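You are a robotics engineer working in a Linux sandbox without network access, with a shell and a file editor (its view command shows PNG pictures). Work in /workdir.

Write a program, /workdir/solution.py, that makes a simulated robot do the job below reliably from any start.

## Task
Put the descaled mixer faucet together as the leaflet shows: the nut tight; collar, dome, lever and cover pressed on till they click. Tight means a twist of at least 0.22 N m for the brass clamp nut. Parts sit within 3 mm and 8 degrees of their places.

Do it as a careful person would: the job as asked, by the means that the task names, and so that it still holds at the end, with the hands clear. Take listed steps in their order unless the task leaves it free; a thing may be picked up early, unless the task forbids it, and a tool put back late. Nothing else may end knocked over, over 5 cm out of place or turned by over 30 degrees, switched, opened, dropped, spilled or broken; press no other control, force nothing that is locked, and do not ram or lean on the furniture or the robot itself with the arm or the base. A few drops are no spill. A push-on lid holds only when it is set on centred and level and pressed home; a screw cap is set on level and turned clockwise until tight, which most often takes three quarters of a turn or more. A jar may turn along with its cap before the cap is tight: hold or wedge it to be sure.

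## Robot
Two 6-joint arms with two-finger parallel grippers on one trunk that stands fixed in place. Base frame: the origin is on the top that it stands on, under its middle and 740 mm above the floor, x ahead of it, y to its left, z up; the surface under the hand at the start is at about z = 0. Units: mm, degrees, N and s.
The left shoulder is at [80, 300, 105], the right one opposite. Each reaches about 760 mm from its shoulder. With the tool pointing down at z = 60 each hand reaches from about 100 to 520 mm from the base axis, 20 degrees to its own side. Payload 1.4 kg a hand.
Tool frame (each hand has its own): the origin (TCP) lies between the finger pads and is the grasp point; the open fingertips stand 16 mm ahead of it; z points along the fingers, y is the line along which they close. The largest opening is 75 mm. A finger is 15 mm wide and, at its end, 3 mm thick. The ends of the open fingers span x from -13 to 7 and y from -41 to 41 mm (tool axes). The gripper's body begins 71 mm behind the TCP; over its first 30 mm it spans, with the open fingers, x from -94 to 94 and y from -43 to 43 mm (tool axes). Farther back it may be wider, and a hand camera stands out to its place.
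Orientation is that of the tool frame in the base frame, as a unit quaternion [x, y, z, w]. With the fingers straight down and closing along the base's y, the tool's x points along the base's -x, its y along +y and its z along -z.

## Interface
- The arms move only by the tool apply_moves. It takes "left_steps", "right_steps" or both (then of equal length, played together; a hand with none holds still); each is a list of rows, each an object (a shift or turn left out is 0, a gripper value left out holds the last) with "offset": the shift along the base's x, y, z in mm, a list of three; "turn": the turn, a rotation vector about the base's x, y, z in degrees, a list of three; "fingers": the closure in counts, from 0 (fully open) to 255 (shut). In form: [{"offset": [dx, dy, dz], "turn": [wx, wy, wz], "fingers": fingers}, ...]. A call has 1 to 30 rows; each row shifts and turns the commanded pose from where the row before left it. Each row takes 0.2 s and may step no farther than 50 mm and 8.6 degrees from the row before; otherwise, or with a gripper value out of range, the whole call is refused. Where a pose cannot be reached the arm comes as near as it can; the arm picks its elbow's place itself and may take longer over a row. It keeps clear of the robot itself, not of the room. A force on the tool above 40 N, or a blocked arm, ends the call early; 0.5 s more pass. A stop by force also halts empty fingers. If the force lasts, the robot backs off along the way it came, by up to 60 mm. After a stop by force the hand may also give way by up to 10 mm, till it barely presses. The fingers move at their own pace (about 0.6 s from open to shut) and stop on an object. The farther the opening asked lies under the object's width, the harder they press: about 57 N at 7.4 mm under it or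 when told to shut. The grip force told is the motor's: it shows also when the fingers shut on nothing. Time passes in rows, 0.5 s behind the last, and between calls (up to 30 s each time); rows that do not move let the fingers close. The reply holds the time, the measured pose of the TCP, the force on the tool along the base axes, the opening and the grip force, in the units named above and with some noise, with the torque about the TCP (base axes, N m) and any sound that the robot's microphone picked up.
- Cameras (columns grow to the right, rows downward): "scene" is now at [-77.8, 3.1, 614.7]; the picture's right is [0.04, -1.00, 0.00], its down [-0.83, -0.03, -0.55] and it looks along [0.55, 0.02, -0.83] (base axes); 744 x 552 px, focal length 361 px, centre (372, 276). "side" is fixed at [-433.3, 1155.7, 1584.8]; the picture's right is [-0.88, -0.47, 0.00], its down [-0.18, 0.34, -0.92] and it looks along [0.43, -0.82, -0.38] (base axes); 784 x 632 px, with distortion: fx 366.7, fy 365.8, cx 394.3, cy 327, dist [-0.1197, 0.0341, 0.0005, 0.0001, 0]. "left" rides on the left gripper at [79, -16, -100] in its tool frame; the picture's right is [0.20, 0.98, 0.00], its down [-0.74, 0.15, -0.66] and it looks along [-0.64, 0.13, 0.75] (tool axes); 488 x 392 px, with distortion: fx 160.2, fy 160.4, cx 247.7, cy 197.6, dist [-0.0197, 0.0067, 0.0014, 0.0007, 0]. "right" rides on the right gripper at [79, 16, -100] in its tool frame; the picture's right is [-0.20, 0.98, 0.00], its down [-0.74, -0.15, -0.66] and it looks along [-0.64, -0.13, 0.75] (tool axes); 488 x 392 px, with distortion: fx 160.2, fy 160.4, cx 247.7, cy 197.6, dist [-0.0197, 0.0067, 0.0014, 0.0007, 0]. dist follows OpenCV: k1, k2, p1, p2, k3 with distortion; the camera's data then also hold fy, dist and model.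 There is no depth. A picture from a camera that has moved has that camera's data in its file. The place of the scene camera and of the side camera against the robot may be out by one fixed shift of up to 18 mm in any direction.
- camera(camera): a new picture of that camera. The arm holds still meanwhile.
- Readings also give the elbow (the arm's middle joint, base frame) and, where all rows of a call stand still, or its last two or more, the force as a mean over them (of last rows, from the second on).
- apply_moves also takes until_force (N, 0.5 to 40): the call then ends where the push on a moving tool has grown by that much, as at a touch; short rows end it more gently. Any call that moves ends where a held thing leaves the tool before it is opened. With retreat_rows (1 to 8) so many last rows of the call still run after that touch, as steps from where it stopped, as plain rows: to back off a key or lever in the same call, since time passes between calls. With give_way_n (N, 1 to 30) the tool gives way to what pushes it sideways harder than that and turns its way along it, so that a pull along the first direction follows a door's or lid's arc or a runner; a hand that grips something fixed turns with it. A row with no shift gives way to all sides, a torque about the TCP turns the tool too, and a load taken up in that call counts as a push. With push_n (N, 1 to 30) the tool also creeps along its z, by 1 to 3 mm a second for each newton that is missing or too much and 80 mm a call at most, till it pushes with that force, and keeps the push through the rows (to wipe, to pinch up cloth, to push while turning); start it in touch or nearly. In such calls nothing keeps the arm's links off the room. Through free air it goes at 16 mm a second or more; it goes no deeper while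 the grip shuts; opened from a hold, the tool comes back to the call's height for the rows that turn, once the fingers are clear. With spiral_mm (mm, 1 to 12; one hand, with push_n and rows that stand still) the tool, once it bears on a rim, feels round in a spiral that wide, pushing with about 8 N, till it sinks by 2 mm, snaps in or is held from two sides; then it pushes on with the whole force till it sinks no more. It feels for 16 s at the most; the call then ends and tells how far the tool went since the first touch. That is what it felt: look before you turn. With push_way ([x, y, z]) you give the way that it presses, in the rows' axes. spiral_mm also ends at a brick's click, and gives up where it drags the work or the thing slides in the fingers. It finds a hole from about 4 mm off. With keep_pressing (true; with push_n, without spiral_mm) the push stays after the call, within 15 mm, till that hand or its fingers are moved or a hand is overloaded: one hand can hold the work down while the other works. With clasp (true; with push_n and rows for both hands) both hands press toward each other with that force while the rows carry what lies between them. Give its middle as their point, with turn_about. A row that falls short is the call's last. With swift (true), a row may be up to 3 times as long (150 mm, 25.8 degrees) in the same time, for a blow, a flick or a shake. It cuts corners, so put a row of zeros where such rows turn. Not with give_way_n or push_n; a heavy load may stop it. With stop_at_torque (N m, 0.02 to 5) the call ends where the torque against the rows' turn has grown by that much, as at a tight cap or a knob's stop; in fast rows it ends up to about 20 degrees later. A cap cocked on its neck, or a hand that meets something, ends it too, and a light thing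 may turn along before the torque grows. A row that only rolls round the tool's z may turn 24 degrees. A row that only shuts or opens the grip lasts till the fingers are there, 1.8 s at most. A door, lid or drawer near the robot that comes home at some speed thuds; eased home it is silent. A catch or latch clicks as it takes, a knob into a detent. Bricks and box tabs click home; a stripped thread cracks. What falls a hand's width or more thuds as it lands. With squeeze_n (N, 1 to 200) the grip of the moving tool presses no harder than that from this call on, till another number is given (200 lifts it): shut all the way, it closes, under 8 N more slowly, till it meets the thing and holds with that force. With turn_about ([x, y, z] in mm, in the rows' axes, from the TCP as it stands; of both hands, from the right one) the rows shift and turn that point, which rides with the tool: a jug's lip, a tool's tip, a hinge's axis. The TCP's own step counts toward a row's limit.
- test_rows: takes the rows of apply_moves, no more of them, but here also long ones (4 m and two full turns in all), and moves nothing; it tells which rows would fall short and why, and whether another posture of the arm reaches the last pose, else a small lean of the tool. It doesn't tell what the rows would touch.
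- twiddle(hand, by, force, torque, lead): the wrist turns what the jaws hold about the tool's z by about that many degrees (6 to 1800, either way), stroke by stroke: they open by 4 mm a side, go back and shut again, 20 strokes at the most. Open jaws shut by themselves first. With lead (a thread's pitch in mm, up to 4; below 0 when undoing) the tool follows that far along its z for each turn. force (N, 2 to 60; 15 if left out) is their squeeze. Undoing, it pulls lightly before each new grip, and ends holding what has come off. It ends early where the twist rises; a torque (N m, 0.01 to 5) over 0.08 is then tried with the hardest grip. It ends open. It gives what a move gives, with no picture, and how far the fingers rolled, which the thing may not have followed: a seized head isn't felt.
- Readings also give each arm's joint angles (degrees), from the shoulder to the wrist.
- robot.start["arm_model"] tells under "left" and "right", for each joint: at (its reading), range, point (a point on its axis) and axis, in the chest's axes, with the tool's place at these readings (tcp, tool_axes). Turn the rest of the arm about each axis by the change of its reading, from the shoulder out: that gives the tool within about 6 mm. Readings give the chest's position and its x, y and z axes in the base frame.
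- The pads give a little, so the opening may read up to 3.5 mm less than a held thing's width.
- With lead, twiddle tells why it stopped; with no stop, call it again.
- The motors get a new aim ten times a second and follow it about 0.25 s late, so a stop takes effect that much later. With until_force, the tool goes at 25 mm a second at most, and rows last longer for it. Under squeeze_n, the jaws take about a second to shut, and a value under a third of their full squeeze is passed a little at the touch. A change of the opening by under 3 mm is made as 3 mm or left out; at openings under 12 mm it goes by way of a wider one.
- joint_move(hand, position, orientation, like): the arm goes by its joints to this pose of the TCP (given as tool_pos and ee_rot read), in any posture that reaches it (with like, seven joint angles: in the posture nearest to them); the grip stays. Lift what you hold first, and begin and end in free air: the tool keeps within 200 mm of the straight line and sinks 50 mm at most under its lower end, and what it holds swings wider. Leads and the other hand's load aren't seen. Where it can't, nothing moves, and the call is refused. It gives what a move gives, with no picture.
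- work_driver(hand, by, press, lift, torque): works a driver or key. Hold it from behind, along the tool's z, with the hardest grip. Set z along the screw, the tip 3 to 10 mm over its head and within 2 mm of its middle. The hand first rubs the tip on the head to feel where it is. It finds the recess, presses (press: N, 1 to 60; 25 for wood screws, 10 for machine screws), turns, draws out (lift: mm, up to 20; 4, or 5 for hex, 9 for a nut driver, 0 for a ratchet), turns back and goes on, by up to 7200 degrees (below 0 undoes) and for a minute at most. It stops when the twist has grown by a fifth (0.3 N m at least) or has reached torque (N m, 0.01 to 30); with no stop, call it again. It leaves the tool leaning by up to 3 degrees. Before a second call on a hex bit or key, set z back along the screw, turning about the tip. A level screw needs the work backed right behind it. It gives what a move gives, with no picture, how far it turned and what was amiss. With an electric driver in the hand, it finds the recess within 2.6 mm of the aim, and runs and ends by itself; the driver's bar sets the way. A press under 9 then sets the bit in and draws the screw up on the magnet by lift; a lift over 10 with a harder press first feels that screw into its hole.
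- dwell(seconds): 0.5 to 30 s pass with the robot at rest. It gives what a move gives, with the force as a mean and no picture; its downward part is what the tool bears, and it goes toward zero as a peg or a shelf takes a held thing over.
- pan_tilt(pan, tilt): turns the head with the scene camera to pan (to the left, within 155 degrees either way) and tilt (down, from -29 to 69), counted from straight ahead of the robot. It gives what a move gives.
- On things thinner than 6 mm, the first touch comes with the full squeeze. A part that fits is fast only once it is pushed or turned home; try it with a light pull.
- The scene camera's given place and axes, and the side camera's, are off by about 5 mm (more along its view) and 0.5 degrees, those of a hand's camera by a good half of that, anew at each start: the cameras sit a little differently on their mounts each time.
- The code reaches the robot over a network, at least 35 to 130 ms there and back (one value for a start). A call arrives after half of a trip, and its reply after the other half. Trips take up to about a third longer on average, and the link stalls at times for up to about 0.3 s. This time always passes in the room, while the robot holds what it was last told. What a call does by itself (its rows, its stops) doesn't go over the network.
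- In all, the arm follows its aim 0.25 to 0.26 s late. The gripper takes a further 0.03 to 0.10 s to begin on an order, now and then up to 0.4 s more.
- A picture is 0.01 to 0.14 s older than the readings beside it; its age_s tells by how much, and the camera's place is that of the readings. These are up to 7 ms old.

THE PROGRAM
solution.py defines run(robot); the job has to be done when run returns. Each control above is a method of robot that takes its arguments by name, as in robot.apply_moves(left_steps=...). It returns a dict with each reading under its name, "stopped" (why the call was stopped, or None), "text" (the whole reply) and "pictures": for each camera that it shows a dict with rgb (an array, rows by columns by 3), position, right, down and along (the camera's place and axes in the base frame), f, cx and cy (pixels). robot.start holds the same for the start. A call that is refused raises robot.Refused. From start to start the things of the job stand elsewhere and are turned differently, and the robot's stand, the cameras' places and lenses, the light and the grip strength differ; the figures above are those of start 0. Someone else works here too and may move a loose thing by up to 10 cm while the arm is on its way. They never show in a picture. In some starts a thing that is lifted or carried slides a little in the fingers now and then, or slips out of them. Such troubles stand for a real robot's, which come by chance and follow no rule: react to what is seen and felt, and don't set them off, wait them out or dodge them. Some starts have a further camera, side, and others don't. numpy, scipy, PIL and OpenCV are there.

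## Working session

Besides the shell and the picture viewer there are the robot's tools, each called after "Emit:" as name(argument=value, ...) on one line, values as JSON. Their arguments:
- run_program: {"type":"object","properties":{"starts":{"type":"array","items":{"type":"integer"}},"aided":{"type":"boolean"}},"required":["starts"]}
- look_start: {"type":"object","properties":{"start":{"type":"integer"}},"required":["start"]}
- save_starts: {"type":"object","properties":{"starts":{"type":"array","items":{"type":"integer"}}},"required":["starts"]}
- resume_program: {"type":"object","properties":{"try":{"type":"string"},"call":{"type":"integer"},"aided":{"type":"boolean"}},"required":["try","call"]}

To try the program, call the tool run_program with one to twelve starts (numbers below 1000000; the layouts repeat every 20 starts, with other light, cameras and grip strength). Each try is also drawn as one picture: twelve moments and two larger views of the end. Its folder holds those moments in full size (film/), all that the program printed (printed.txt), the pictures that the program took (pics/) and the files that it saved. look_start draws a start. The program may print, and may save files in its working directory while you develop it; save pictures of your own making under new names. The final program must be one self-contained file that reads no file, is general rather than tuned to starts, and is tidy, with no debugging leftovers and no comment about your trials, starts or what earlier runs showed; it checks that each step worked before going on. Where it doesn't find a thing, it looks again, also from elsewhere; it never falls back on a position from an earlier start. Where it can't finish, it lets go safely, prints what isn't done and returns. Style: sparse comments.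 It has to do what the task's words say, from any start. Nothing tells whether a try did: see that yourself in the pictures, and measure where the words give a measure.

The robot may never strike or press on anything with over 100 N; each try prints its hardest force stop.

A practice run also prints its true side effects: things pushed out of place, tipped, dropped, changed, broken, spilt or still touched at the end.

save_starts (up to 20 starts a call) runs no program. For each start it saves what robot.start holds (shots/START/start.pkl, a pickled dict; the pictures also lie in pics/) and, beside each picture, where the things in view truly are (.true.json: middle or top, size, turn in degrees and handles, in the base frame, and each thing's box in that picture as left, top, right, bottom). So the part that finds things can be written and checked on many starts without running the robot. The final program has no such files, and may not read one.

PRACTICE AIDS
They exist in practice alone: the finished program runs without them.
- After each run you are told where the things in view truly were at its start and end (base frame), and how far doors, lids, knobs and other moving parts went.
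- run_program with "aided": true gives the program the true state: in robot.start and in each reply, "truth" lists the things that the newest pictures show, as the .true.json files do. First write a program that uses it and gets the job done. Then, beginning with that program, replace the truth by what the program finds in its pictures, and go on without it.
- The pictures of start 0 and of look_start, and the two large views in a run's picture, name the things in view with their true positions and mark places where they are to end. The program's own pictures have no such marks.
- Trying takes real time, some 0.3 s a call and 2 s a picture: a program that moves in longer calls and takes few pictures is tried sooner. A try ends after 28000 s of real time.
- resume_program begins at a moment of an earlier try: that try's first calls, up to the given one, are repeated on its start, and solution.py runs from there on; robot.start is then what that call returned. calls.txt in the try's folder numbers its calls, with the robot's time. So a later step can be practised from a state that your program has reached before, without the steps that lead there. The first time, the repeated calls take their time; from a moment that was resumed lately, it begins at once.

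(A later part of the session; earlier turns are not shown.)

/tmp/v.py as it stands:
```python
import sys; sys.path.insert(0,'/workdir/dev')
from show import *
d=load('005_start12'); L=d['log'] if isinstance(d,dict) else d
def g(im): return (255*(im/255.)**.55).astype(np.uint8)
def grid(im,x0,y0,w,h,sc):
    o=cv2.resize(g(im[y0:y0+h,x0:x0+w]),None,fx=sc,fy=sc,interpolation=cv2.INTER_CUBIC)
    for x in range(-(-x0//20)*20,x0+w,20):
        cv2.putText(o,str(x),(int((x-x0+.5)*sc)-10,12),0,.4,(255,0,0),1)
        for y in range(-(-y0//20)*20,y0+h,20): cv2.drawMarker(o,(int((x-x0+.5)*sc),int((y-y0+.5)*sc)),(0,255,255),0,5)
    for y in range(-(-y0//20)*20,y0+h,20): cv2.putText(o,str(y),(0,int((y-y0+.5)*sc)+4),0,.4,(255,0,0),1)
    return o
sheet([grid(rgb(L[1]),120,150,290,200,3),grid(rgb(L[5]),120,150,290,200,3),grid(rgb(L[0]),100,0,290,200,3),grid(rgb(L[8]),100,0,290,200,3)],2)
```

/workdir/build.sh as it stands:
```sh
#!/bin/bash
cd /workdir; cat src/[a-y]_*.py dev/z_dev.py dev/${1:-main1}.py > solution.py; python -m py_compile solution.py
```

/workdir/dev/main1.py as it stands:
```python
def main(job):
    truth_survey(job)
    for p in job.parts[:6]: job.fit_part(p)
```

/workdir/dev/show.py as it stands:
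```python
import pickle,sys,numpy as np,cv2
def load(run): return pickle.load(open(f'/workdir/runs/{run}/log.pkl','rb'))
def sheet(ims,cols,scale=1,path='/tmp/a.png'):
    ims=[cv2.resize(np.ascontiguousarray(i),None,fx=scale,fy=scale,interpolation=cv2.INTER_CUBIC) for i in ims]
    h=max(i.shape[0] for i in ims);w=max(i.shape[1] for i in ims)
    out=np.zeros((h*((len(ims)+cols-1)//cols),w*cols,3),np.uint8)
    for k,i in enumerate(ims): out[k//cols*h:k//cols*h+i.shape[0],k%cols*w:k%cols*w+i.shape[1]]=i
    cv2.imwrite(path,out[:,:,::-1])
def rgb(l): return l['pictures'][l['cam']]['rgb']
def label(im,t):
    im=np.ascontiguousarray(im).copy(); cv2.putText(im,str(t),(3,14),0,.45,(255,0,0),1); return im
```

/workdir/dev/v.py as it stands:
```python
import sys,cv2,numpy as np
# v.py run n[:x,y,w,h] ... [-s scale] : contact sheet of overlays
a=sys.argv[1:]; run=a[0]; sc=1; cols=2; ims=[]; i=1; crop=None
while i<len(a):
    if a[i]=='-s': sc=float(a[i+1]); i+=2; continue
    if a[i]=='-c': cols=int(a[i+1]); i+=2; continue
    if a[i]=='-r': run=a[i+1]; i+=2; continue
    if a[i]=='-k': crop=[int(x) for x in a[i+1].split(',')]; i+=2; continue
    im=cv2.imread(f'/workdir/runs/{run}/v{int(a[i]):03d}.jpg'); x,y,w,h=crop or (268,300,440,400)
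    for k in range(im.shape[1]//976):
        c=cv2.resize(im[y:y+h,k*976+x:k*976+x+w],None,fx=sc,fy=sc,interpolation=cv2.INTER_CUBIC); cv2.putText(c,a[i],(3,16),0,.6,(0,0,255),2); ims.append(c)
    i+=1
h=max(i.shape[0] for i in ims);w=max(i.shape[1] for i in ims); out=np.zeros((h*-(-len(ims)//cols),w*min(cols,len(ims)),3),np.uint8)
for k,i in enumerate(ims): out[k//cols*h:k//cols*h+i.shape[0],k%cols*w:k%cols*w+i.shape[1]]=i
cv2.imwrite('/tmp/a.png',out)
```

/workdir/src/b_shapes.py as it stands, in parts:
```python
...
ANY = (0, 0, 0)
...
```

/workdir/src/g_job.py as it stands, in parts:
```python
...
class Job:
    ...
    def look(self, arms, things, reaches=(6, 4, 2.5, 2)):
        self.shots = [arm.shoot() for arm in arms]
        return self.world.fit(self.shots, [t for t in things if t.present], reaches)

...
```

View /tmp/a.png

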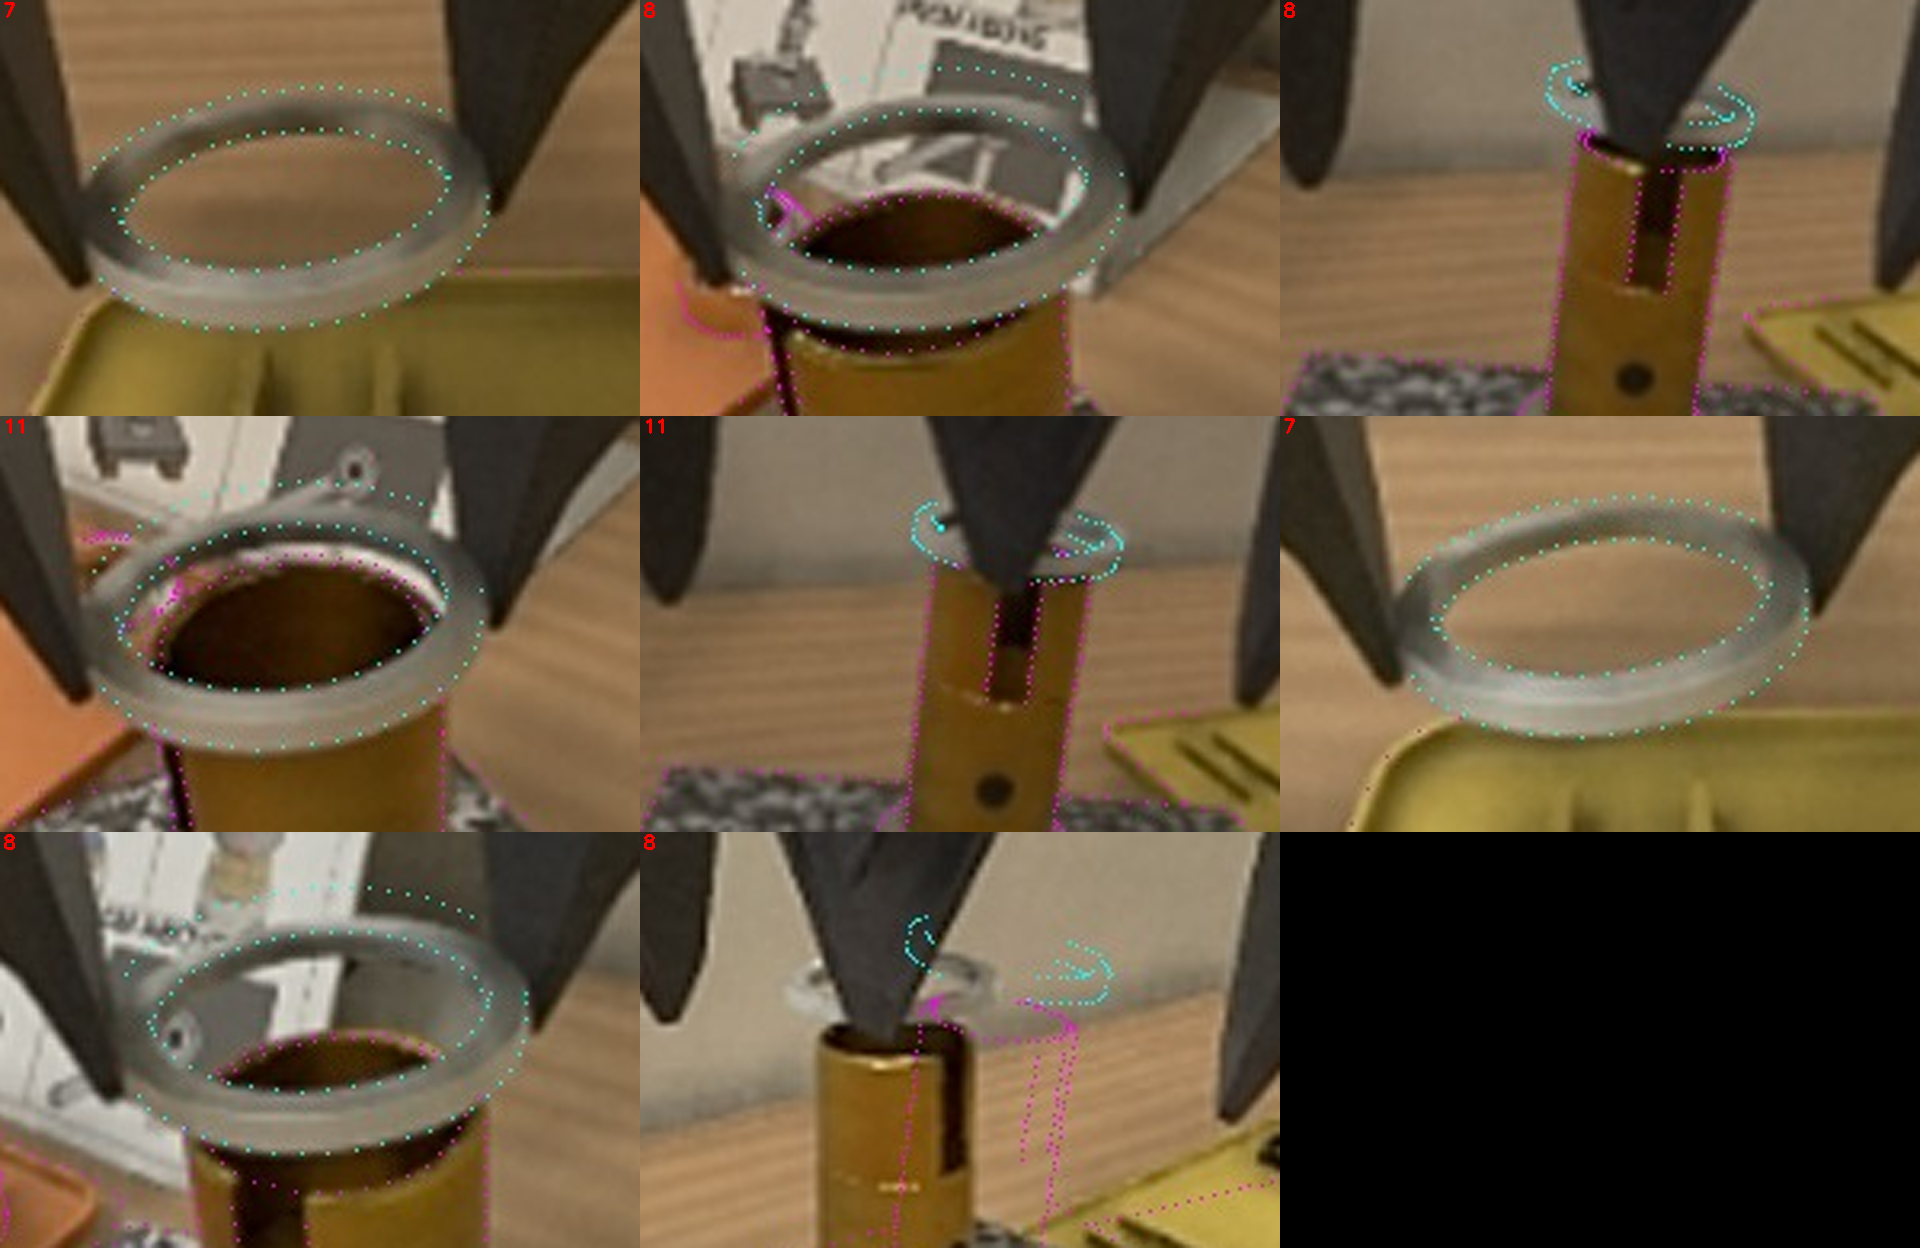

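```bash
cd /workdir/dev; python v.py 008_start12 -c 2 -s .9 -k 0,280,976,504 1 2 3 4; grep survey ../runs/008_start12/log.txt | cut -c1-220
```

```text
[5/5] survey met fauc.79 yell.73 #1
[7/7] survey met fauc.79 yell.74 oran.68 whit.90 blac.92 spou.41 blac.84 whit.81 coll.68 cart.67 nut.83 dome.42 leve.46 cove.93 #2 joints=[-0.1 -0.6  0.4  0.1  0.8  1.8]
[8/8] survey met fauc.28 oran.18 #3
[10/10] survey met fauc.14 yell.02 oran.12 whit.32 blac.03 spou.16 blac.09 whit.16 coll.03 cart.04 nut.06 dome.19 leve.09 cove.00 #4 joints=[-4.5  0.5 -0.6  2.8 -2.8  2.1]
```

View /tmp/a.png

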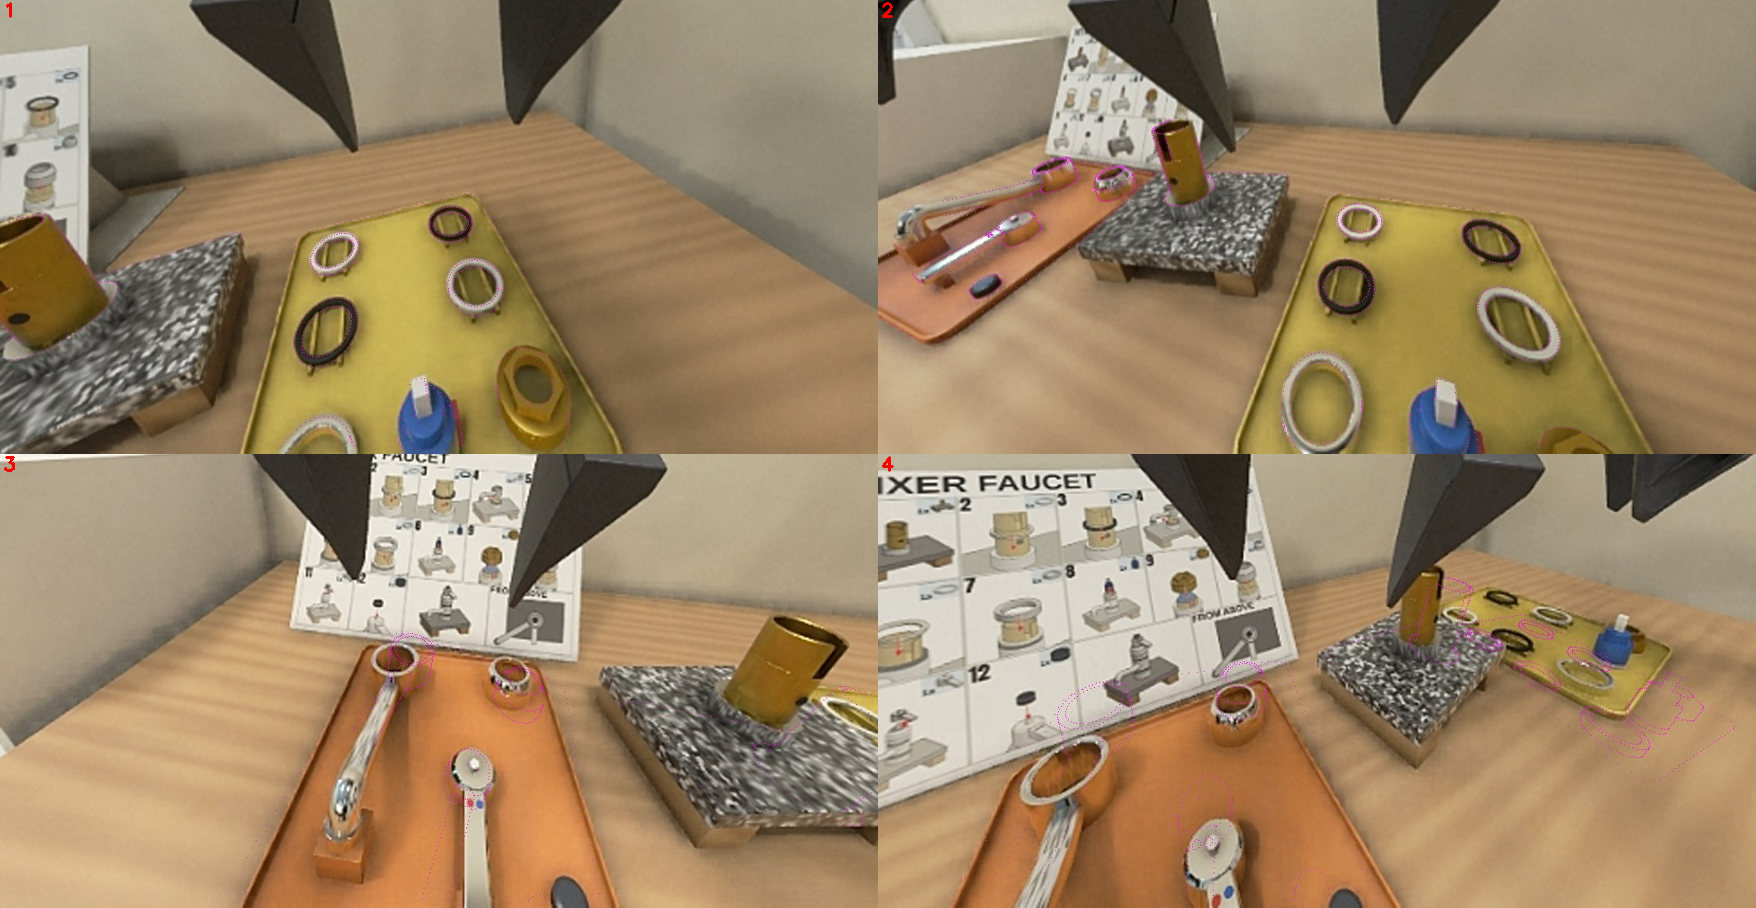

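```bash
cd /workdir/dev
cat > t11.py <<'E'
from lab import *
for k in range(20):
    st=pickle.load(open(f'/workdir/shots/{k}/start.pkl','rb')); s=f'{k:2d}'
    for side in('right','left'):
        im=cv2.GaussianBlur(st['pictures'][side]['rgb'],(0,0),1.5)[:170].astype(np.float32); h=cv2.cvtColor(im/255,cv2.COLOR_RGB2HSV).reshape(-1,3)
        for name,m in(('yel',(h[:,0]>41)&(h[:,0]<65)&(h[:,1]>.4)),('ora',(h[:,0]<30)&(h[:,1]>.6)),('wood',(h[:,0]<38)&(h[:,0]>18)&(h[:,1]<.57)&(h[:,1]>.3))):
            if m.sum()>3000 and (name,side)not in(('ora','right'),('yel','left'),('wood','left')): s+=f' | {name} H{np.percentile(h[m,0],[3,50,97]).round()} S{np.percentile(h[m,1],[3,50,97])} V{np.median(h[m,2]):.2f}'
    print(s)
E
python t11.py
```

```text
 0 | yel H[41. 42. 44.] S[0.53 0.63 0.75] V0.64 | wood H[29. 30. 33.] S[0.48 0.55 0.57] V0.48 | ora H[21. 23. 29.] S[0.61 0.68 0.85] V0.42
 1 | yel H[41. 42. 45.] S[0.63 0.72 0.77] V0.65 | wood H[28. 30. 37.] S[0.31 0.53 0.57] V0.60 | ora H[22. 24. 29.] S[0.62 0.69 0.83] V0.65
 2 | yel H[41. 43. 44.] S[0.51 0.68 0.78] V0.49 | wood H[28. 30. 33.] S[0.43 0.54 0.56] V0.47 | ora H[23. 24. 30.] S[0.62 0.69 0.83] V0.55
 3 | yel H[41. 44. 45.] S[0.49 0.68 0.78] V0.42 | wood H[29. 31. 33.] S[0.41 0.51 0.55] V0.51 | ora H[22. 23. 26.] S[0.61 0.68 0.83] V0.56
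 4 | yel H[43. 46. 49.] S[0.44 0.6  0.71] V0.70 | wood H[28. 31. 35.] S[0.34 0.47 0.51] V0.69 | ora H[22. 24. 28.] S[0.6  0.66 0.8 ] V0.68
 5 | yel H[42. 46. 49.] S[0.46 0.55 0.72] V0.61 | wood H[30. 32. 35.] S[0.5  0.52 0.56] V0.47 | ora H[20. 22. 29.] S[0.61 0.67 0.89] V0.46
 6 | yel H[43. 45. 47.] S[0.43 0.56 0.69] V0.61 | wood H[32. 33. 34.] S[0.46 0.48 0.52] V0.43 | ora H[20. 22. 28.] S[0.6  0.65 0.84] V0.45
 7 | yel H[42. 45. 47.] S[0.48 0.64 0.76] V0.45 | wood H[30. 32. 34.] S[0.39 0.47 0.53] V0.44 | ora H[21. 22. 25.] S[0.61 0.67 0.83] V0.55
 8 | yel H[41. 42. 43.] S[0.5  0.6  0.71] V0.54 | wood H[29. 31. 32.] S[0.5  0.54 0.57] V0.39 | ora H[21. 23. 26.] S[0.6  0.66 0.83] V0.45
 9 | yel H[42. 44. 46.] S[0.46 0.62 0.78] V0.50 | wood H[30. 32. 34.] S[0.42 0.5  0.55] V0.42 | ora H[19. 21. 28.] S[0.61 0.69 0.85] V0.52
10 | yel H[41. 42. 44.] S[0.5  0.66 0.75] V0.49 | wood H[28. 30. 34.] S[0.44 0.54 0.56] V0.45 | ora H[20. 22. 28.] S[0.61 0.69 0.83] V0.40
11 | yel H[41. 42. 44.] S[0.52 0.67 0.76] V0.50 | wood H[27. 29. 33.] S[0.42 0.53 0.55] V0.53 | ora H[21. 23. 28.] S[0.6  0.67 0.82] V0.61
12 | yel H[43. 46. 49.] S[0.47 0.57 0.74] V0.64 | wood H[30. 32. 37.] S[0.43 0.5  0.54] V0.50 | ora H[22. 24. 26.] S[0.6  0.65 0.83] V0.59
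13 | yel H[42. 48. 51.] S[0.47 0.6  0.83] V0.57 | wood H[32. 33. 36.] S[0.41 0.5  0.54] V0.51 | ora H[22. 24. 28.] S[0.61 0.67 0.8 ] V0.62
14 | yel H[42. 44. 46.] S[0.48 0.63 0.8 ] V0.50 | wood H[31. 33. 36.] S[0.46 0.52 0.56] V0.40 | ora H[20. 23. 29.] S[0.61 0.67 0.82] V0.49
15 | yel H[41. 42. 43.] S[0.58 0.73 0.77] V0.44 | wood H[28. 30. 34.] S[0.38 0.55 0.57] V0.46 | ora H[21. 23. 28.] S[0.63 0.71 0.84] V0.51
16 | yel H[41. 43. 45.] S[0.56 0.67 0.77] V0.65 | wood H[30. 31. 36.] S[0.37 0.55 0.57] V0.48 | ora H[21. 23. 29.] S[0.6  0.7  0.85] V0.54
17 | yel H[41. 42. 44.] S[0.59 0.66 0.71] V0.75 | wood H[26. 28. 37.] S[0.34 0.54 0.57] V0.62 | ora H[22. 24. 29.] S[0.61 0.66 0.79] V0.71
18 | yel H[41. 43. 45.] S[0.51 0.64 0.77] V0.53 | wood H[29. 31. 34.] S[0.46 0.54 0.56] V0.42 | ora H[20. 23. 29.] S[0.61 0.68 0.82] V0.47
19 | yel H[41. 43. 45.] S[0.54 0.73 0.83] V0.28 | wood H[27. 30. 33.] S[0.45 0.53 0.57] V0.32 | ora H[22. 23. 26.] S[0.64 0.73 0.85] V0.50
```

```bash
cd /workdir && ls -la src dev runs && wc -l src/*.py dev/z_dev.py dev/main1.py && cat build.sh
```

```text
dev:
total 96
drwxr-xr-x  2 agent agent  4096 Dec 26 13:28 .
drwxr-xr-x 10 agent agent  4096 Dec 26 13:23 ..
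-rw-r--r--  1 agent agent  7180 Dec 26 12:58 core.py
-rw-r--r--  1 agent agent  1723 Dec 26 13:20 lab.py
-rw-r--r--  1 agent agent    81 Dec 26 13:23 main1.py
-rw-r--r--  1 agent agent  5200 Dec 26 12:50 motion.py
-rw-r--r--  1 agent agent  3593 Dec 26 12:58 off.py
-rw-r--r--  1 agent agent 10773 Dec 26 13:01 poses.pkl
-rw-r--r--  1 agent agent   702 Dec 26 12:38 show.py
-rw-r--r--  1 agent agent  1583 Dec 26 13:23 t10.py
-rw-r--r--  1 agent agent   684 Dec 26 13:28 t11.py
-rw-r--r--  1 agent agent  2418 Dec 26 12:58 t2.py
-rw-r--r--  1 agent agent  1936 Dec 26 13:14 t6.py
-rw-r--r--  1 agent agent  1722 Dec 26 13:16 t7.py
-rw-r--r--  1 agent agent  5277 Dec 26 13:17 t8.py
-rw-r--r--  1 agent agent   428 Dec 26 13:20 t9.py
-rw-r--r--  1 agent agent   956 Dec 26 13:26 v.py
-rw-r--r--  1 agent agent  4532 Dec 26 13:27 z_dev.py

runs:
total 60
drwxr-xr-x 15 agent agent 4096 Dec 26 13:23 .
drwxr-xr-x 10 agent agent 4096 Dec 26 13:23 ..
drwxr-xr-x  3 agent agent 4096 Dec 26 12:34 002_start3
drwxr-xr-x  4 agent agent 4096 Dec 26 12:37 003_start4
drwxr-xr-x  4 agent agent 4096 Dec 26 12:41 004_start0
drwxr-xr-x  4 agent agent 4096 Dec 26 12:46 005_start12
drwxr-xr-x  4 agent agent 4096 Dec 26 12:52 006_start0
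drwxr-xr-x  4 agent agent 4096 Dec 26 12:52 006_start10
drwxr-xr-x  4 agent agent 4096 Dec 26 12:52 006_start15
drwxr-xr-x  4 agent agent 4096 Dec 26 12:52 006_start3
drwxr-xr-x  4 agent agent 4096 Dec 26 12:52 006_start5
drwxr-xr-x  4 agent agent 4096 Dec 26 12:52 006_start8
drwxr-xr-x  4 agent agent 4096 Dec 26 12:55 007_start10
drwxr-xr-x  4 agent agent 4096 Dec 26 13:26 008_start0
drwxr-xr-x  4 agent agent 4096 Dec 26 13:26 008_start12

src:
total 64
drwxr-xr-x  2 agent agent  4096 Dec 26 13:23 .
drwxr-xr-x 10 agent agent  4096 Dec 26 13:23 ..
-rw-r--r--  1 agent agent  1720 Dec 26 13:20 a_geometry.py
-rw-r--r--  1 agent agent  6411 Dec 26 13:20 b_shapes.py
-rw-r--r--  1 agent agent  4499 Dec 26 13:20 c_parts.py
-rw-r--r--  1 agent agent  8632 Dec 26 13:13 d_seeing.py
-rw-r--r--  1 agent agent 11967 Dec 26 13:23 e_arm.py
-rw-r--r--  1 agent agent 11165 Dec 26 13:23 g_job.py
   76 src/a_geometry.py
  147 src/b_shapes.py
   90 src/c_parts.py
  168 src/d_seeing.py
  238 src/e_arm.py
  235 src/g_job.py
   69 dev/z_dev.py
    3 dev/main1.py
 1026 total
#!/bin/bash
cd /workdir; cat src/[a-y]_*.py dev/z_dev.py dev/${1:-main1}.py > solution.py; python -m py_compile solution.py
```

```bash
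cd /workdir && cat src/a_geometry.py src/b_shapes.py src/c_parts.py
```

```text
"""Assembles the mixer faucet with two arms, guided by the hand cameras.

One Kalman filter holds the poses of all parts and the errors of both arms. Each picture
updates it by fitting the outlines of the parts. Units: mm, degrees, N.
"""
from collections import namedtuple

import cv2
import numpy as np
from scipy.spatial import ConvexHull
from scipy.spatial.transform import Rotation

UP = np.array([0.0, 0.0, 1.0])


class Setback(Exception):
    """A step did not work out."""


# ---------------------------------------------------------------- geometry

def unit(v):
    return v / np.maximum(np.linalg.norm(v, axis=-1, keepdims=True), 1e-9)


def rot(degrees):
    return cv2.Rodrigues(np.radians(np.asarray(degrees, float)))[0]


def rotvec(R):
    return np.degrees(Rotation.from_matrix(R).as_rotvec())


def frame(p=(0, 0, 0), R=np.eye(3)):
    T = np.eye(4)
    T[:3, :3], T[:3, 3] = R, p
    return T


def upright(x=0, y=0, z=0, yaw=0):
    return frame([x, y, z], rot([0, 0, yaw]))


def leaning(p, heading, lean):
    """Tool pose at p with the fingers down, leaning toward the heading."""
    return frame(p, rot([0, 0, heading]) @ rot([0, -lean, 0]) @ np.diag([-1.0, 1.0, -1.0]))


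def nudge(x):
    return frame(x[:3], rot(x[3:6]))


def inverse(T):
    return frame(-T[:3, :3].T @ T[:3, 3], T[:3, :3].T)


def carry(T, points):
    return np.asarray(points, float) @ T[:3, :3].T + T[:3, 3]


def wrap(angle):
    return (angle + 180) % 360 - 180


def bearing(v):
    return np.degrees(np.arctan2(v[1], v[0]))


def tilt(T):
    return np.degrees(np.arccos(np.clip(T[2, 2], -1, 1)))


def apart(A, B):
    return np.linalg.norm(A[:3, 3] - B[:3, 3]), np.linalg.norm(rotvec(A[:3, :3] @ B[:3, :3].T))


# ---------------------------------------------------------------- shapes

# Colour weights under which a thing is brighter than what lies around it.
ANY = (0, 0, 0)
PALE = (-0.2, 0, 1.0)
DARK = (-0.5, -0.5, 0)
GREY = (-0.8, 0, 1.0)
BLUE = (-0.6, 0, 0.6)
RED = (0.7, -0.9, -0.3)
BRASS = (0.5, 0, -1.3)
BRONZE = (0.7, -0.9, -0.9)
YELLOW = (-0.9, 1.9, -1.0)
ORANGE = (1.3, -1.9, 0)


def edge_set(points, tangents, outward, look):
    return np.hstack([np.broadcast_to(a, points.shape) for a in (points, tangents, outward, look)])


def segment(a, b, outward, look, spacing=2.5):
    a, b = np.asarray(a, float), np.asarray(b, float)
    count = max(1, round(np.linalg.norm(b - a) / spacing))
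    return edge_set(a + (np.arange(count)[:, None] + 0.5) / count * (b - a), unit(b - a), outward, look)


class Outline:
    """A piece of a shape: the edges that it shows to an eye, and the points that it hides."""

    def edges(self, eye):
        return np.zeros((0, 12))

    def hides(self, eye, points):
        return np.zeros(len(points), bool)

    def holds(self, points, margin):
        return np.zeros(len(points), bool)


class Line(Outline):
    def __init__(self, a, b, outward, look, spacing=2.5):
        self.set = segment(a, b, outward, look, spacing)

    def edges(self, eye):
        return self.set


class Rim(Outline):
    """A level circle. A negative radius marks the edge of a hole."""

    def __init__(self, r, z, look, arc="all", at=(0, 0)):
        a = np.linspace(0, 2 * np.pi, int(np.clip(2.2 * abs(r), 10, 56)), endpoint=False)
        self.r, self.arc, self.radial = abs(r), arc, np.stack([np.cos(a), np.sin(a), 0 * a], 1)
        self.set = edge_set(abs(r) * self.radial + [*at, z], np.cross(UP, self.radial), np.sign(r) * self.radial, look)

    def edges(self, eye):
        near = self.radial[:, :2] @ eye[:2] > self.r
        return self.set if self.arc == "all" else self.set[near == (self.arc == "near")]


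class Tube(Outline):
    """An upright tube that may taper to r_top; with a look, its two flanks count as edges."""

    def __init__(self, bore, r, z0, z1, look=None, r_top=None):
        self.bore, self.r, self.z0, self.z1, self.look, self.r_top = bore, r, z0, z1, look, r_top or r

    def edges(self, eye):
        slope = (self.r_top - self.r) / (self.z1 - self.z0)
        cosine = (self.r + slope * (eye[2] - self.z0)) / max(np.linalg.norm(eye[:2]), 1e-6)
        if self.look is None or abs(cosine) >= 1:
            return super().edges(eye)
        angles = np.arctan2(eye[1], eye[0]) + np.arccos(cosine) * np.array([1, -1])
        radials = np.stack([np.cos(angles), np.sin(angles), 0 * angles], 1)
        return np.vstack([segment(self.r * e + self.z0 * UP, self.r_top * e + self.z1 * UP, e, self.look) for e in radials])

    def hides(self, eye, points):
        d = points - eye
        levels = (np.array([[self.z0 + 0.3], [self.z1 - 0.3]]) - eye[2]) / (d[:, 2] + 1e-9)
        first, last = np.maximum(levels.min(0), 0), np.minimum(levels.max(0), 1)
        slope = (self.r_top - self.r) / (self.z1 - self.z0)
        t = first + np.linspace(0, 1, 9)[:, None] * (last - first)
        nearest = np.clip(-(d[:, :2] @ eye[:2]) / ((d[:, :2] ** 2).sum(1) + 1e-9), first, np.maximum(first, last))
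        along = eye + np.vstack([t, nearest])[..., None] * d
        r = np.hypot(along[..., 0], along[..., 1])
        within = (r < self.r + slope * (along[..., 2] - self.z0) - 0.3).any(0)
        return (first < last) & within & (r.max(0) > self.bore + 0.3 * np.sign(self.bore))

    def holds(self, points, margin):
        level = (points[:, 2] > self.z0 - margin) & (points[:, 2] < self.z1 + margin)
        return level & (np.hypot(points[:, 0], points[:, 1]) < max(self.r, self.r_top) + margin)


class Hull(Outline):
    """A convex solid; with a look, its silhouette above the level floor counts as edges."""

    def __init__(self, corners, look=None, spacing=2.5, floor=-np.inf, swell=-0.3):
        hull = ConvexHull(corners)
        self.corners, self.planes, self.swell, self.sets = hull.points, hull.equations, swell, []
        for face, others in enumerate(hull.neighbors):
            for k, other in enumerate(others):
                a, b = hull.points[np.delete(hull.simplices[face], k)]
                normals = self.planes[[face, other], :3]
                if look is not None and face < other and normals[0] @ normals[1] < 0.9999 and max(a[2], b[2]) > floor:
                    self.sets.append((face, other, segment(a, b, unit(normals.sum(0)), look, spacing)))

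    def edges(self, eye):
        seen = self.planes @ [*eye, 1] > 0
        return np.vstack([super().edges(eye)] + [edges for a, b, edges in self.sets if seen[a] != seen[b]])

    def hides(self, eye, points):
        height = self.planes @ [*eye, 1] - self.swell
        rate = (points - eye) @ self.planes[:, :3].T + 1e-12
        t = -height / rate
        return np.where(rate < 0, t, 0).max(1).clip(0) < np.where(rate > 0, t, 1).min(1).clip(max=1)

    def holds(self, points, margin):
        return (points @ self.planes[:, :3].T + self.planes[:, 3] < margin).all(1)


def box(x0, x1, y0, y1, z0, z1):
    return [(x, y, z) for x in (x0, x1) for y in (y0, y1) for z in (z0, z1)]


def rounded(width, depth, radius, z0, z1):
    a = np.radians(np.arange(4)[:, None] * 90 + [0, 30, 60, 90])
    centres = np.array([[1, 1], [-1, 1], [-1, -1], [1, -1]]) * [width / 2 - radius, depth / 2 - radius]
    outline = (centres[:, None] + radius * np.stack([np.cos(a), np.sin(a)], -1)).reshape(-1, 2)
    return [(x, y, z) for x, y in outline for z in (z0, z1)]


def pipe(start, end, r, look=None):
    """A round bar between two points (x, z)."""
    ends = np.array([[x, 0.0, z] for x, z in (start, end)])
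    a = np.linspace(0, 2 * np.pi, 16, endpoint=False)[:, None]
    ring = r * (np.cos(a) * np.cross(unit(ends[1] - ends[0]), [0, 1, 0]) + np.sin(a) * [0, 1, 0])
    return Hull((ends[:, None] + ring).reshape(-1, 3), look, 4)


def lattice(x0, x1, y0, y1, z0, z1, pitch=14):
    spans = [np.linspace(a, b, int(np.ceil(abs(b - a) / pitch)) + 1) for a, b in ((x0, x1), (y0, y1), (z0, z1))]
    return np.stack(np.meshgrid(*spans), -1).reshape(-1, 3)


def annulus(bore, r, height, look):
    return [Rim(r, height, look, "far"), Rim(r, 0, look, "near"), Rim(-bore, height, look, "near"),
            Rim(-bore, 0, look, "far"), Tube(bore, r, 0, height, look)]


# ---------------------------------------------------------------- the faucet
# Each part's frame lies at the middle of its foot, with x toward its slot, rib, nozzle or handle.
# The level faces of chrome look grey on a tray; elsewhere they may mirror anything.

POST_TOP = 159.0


def body_shape(_=None):
    slot = [Line((19.9, s * 5.1, 127), (19.9, s * 5.1, 157), (0, -s, 0), (0.6, 0.4, 0)) for s in (1, -1)]
    return slot + [Hull(box(-70, 70, -100, 100, 35, 52.2), GREY, 7, floor=40), Hull(box(-68, 68, -98, 98, 0, 35)),
                   Tube(0, 27.9, 52, 76), Rim(27.9, 75.7, ANY), Tube(0, 20.5, 76, 125, BRASS),
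                   Tube(18, 20.5, 125, 158.5, BRASS), Rim(20.2, 158.7, BRASS, "far"), Rim(-18, 159, ANY)]


def glide_shape(_=None):
    return annulus(22.1, 26.5, 5, PALE)


def seal_shape(_=None):
    return annulus(22.1, 26.5, 5, DARK)


def spout_shape(level=ANY):
    return [Tube(21.5, 26.5, 0, 37.7, ANY), Rim(26.5, 37.6, level), Rim(-21.3, 37.6, level), Rim(26.5, 0, ANY, "near"),
            pipe((26, 20), (44, 20), 10, ANY), pipe((44, 20), (128, 50), 10, ANY), pipe((128, 50), (158, 60), 11),
            pipe((156, 30), (156, 62), 12)]


def collar_shape(level=ANY):
    return [Tube(21.5, 27.5, 0, 12, ANY), Rim(27.5, 12, level), Rim(-21.2, 12, level), Rim(27.5, 0, ANY, "near")]


def cartridge_shape(_=None):
    return [Tube(0, 17.3, 0, 7.7), Tube(0, 17.3, 7.7, 37, BLUE), Rim(17.3, 7.7, BLUE, "near"), Rim(17.3, 0, PALE, "near"),
            Rim(17.1, 36.9, BLUE, "far"), Tube(0, 12.3, 37, 50.2, BLUE), Rim(12.1, 50.1, BLUE, "far"),
            Hull(box(-4.2, 4.2, -4.2, 4.2, 50, 72.8), (-0.2, 0, 0.7), floor=51), Hull(box(16.8, 20.4, -4.4, 4.4, 2, 36), RED)]


def nut_shape(_=None):
    return [Tube(13.2, 24, 0, 19.4, BRONZE), Rim(24, 0, BRONZE, "near"), Rim(23.8, 19.4, BRONZE, "far"),
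            Tube(13.2, 18, 19.4, 28), Rim(-13.2, 28.1, ANY)]


def dome_shape(level=ANY):
    return [Tube(18, 27.5, 0, 21, ANY), Tube(18, 27.7, 21, 33.8, ANY, 21.2), Rim(21.2, 33.8, level, "far"),
            Rim(-18, 34, level), Rim(27.6, 21, level, "near"), Rim(27.5, 0, ANY, "near")]


def lever_shape(level=ANY):
    return [Tube(0, 19, 0, 23.2, ANY), Tube(0, 19, 23.2, 26.2, None, 16), Rim(16, 26.2, level, "far"), Rim(19, 0, ANY, "near"),
            Rim(19, 23.2, level, "near"), Tube(0, 3.8, 26.2, 32, DARK), Hull(box(17, 85, -7.9, 7.9, 17.4, 25.5), level),
            Rim(2.5, 25.6, RED, at=(25.9, -3.6)), Rim(2.5, 25.6, BLUE, at=(25.9, 3.6))]


def cover_shape(_=None):
    return [Tube(0, 10.9, 0, 9.8, DARK), Rim(10.8, 9.8, DARK, "far"), Rim(10.9, 0, DARK, "near")]


def tray_shape(look):
    return [Hull(rounded(270, 240, 18, 10.9, 11), look, 9, swell=-1)]


# lies: height of its foot on the tray; width, hold: where the pads take it; squeeze: how hard;
# meets, seat: height of its foot where it first meets the faucet and where it ends;
# turn: its direction from the faucet's front, if that matters; fix: how it is made fast.
Kind = namedtuple("Kind", "name shape tray lies width hold squeeze meets seat turn fix")
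STEPS = [
    Kind("white glide ring", glide_shape, "yellow", 12, 53, 2.5, 8, POST_TOP, 76, None, "drop"),
    Kind("black seal ring", seal_shape, "yellow", 12, 53, 2.5, 3, POST_TOP, 81, None, "drop"),
    Kind("spout", spout_shape, "orange", 4, 53, 17, 200, POST_TOP, 86, -45, "rest"),
    Kind("black seal ring", seal_shape, "yellow", 12, 53, 2.5, 3, POST_TOP, 124, None, "drop"),
    Kind("white glide ring", glide_shape, "yellow", 12, 53, 2.5, 8, POST_TOP, 129, None, "drop"),
    Kind("collar", collar_shape, "yellow", 4, 55, 10, 200, POST_TOP, 134, None, "click"),
    Kind("cartridge", cartridge_shape, "yellow", 4, 24.6, 46.5, 30, POST_TOP, 125, 0, "rest"),
    Kind("nut", nut_shape, "yellow", 4, 48, 11, 200, POST_TOP, 147, None, "screw"),
    Kind("dome", dome_shape, "orange", 4, 55, 11.5, 200, 166, 146, None, "click"),
    Kind("lever", lever_shape, "orange", 4, 38, 11.5, 200, 198, 182, 0, "click"),
    Kind("cover", cover_shape, "orange", 4, 22, 9.5, 200, 214, 208, None, "click"),
]

# Cross-sections of a finger in the tool frame: z, x from, x to, thickness.
FINGERTIP = [(14.5, -5.15, 5.7, 2.8), (-4, -20.9, 6.2, 5.85)]
FINGER = [(15.5, -4.5, 5.7, 2.5), (-4, -21, 6.2, 6), (-52, -60, 10, 25), (-71, -72, 12, 20)]
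PAD = np.array([0.0, 0.0, 10.0])


def finger(sections, y, **options):
    return Hull([(x, y + np.sign(y) * d, z) for z, x0, x1, depth in sections for x in (x0, x1) for d in (0, depth)], **options)
```

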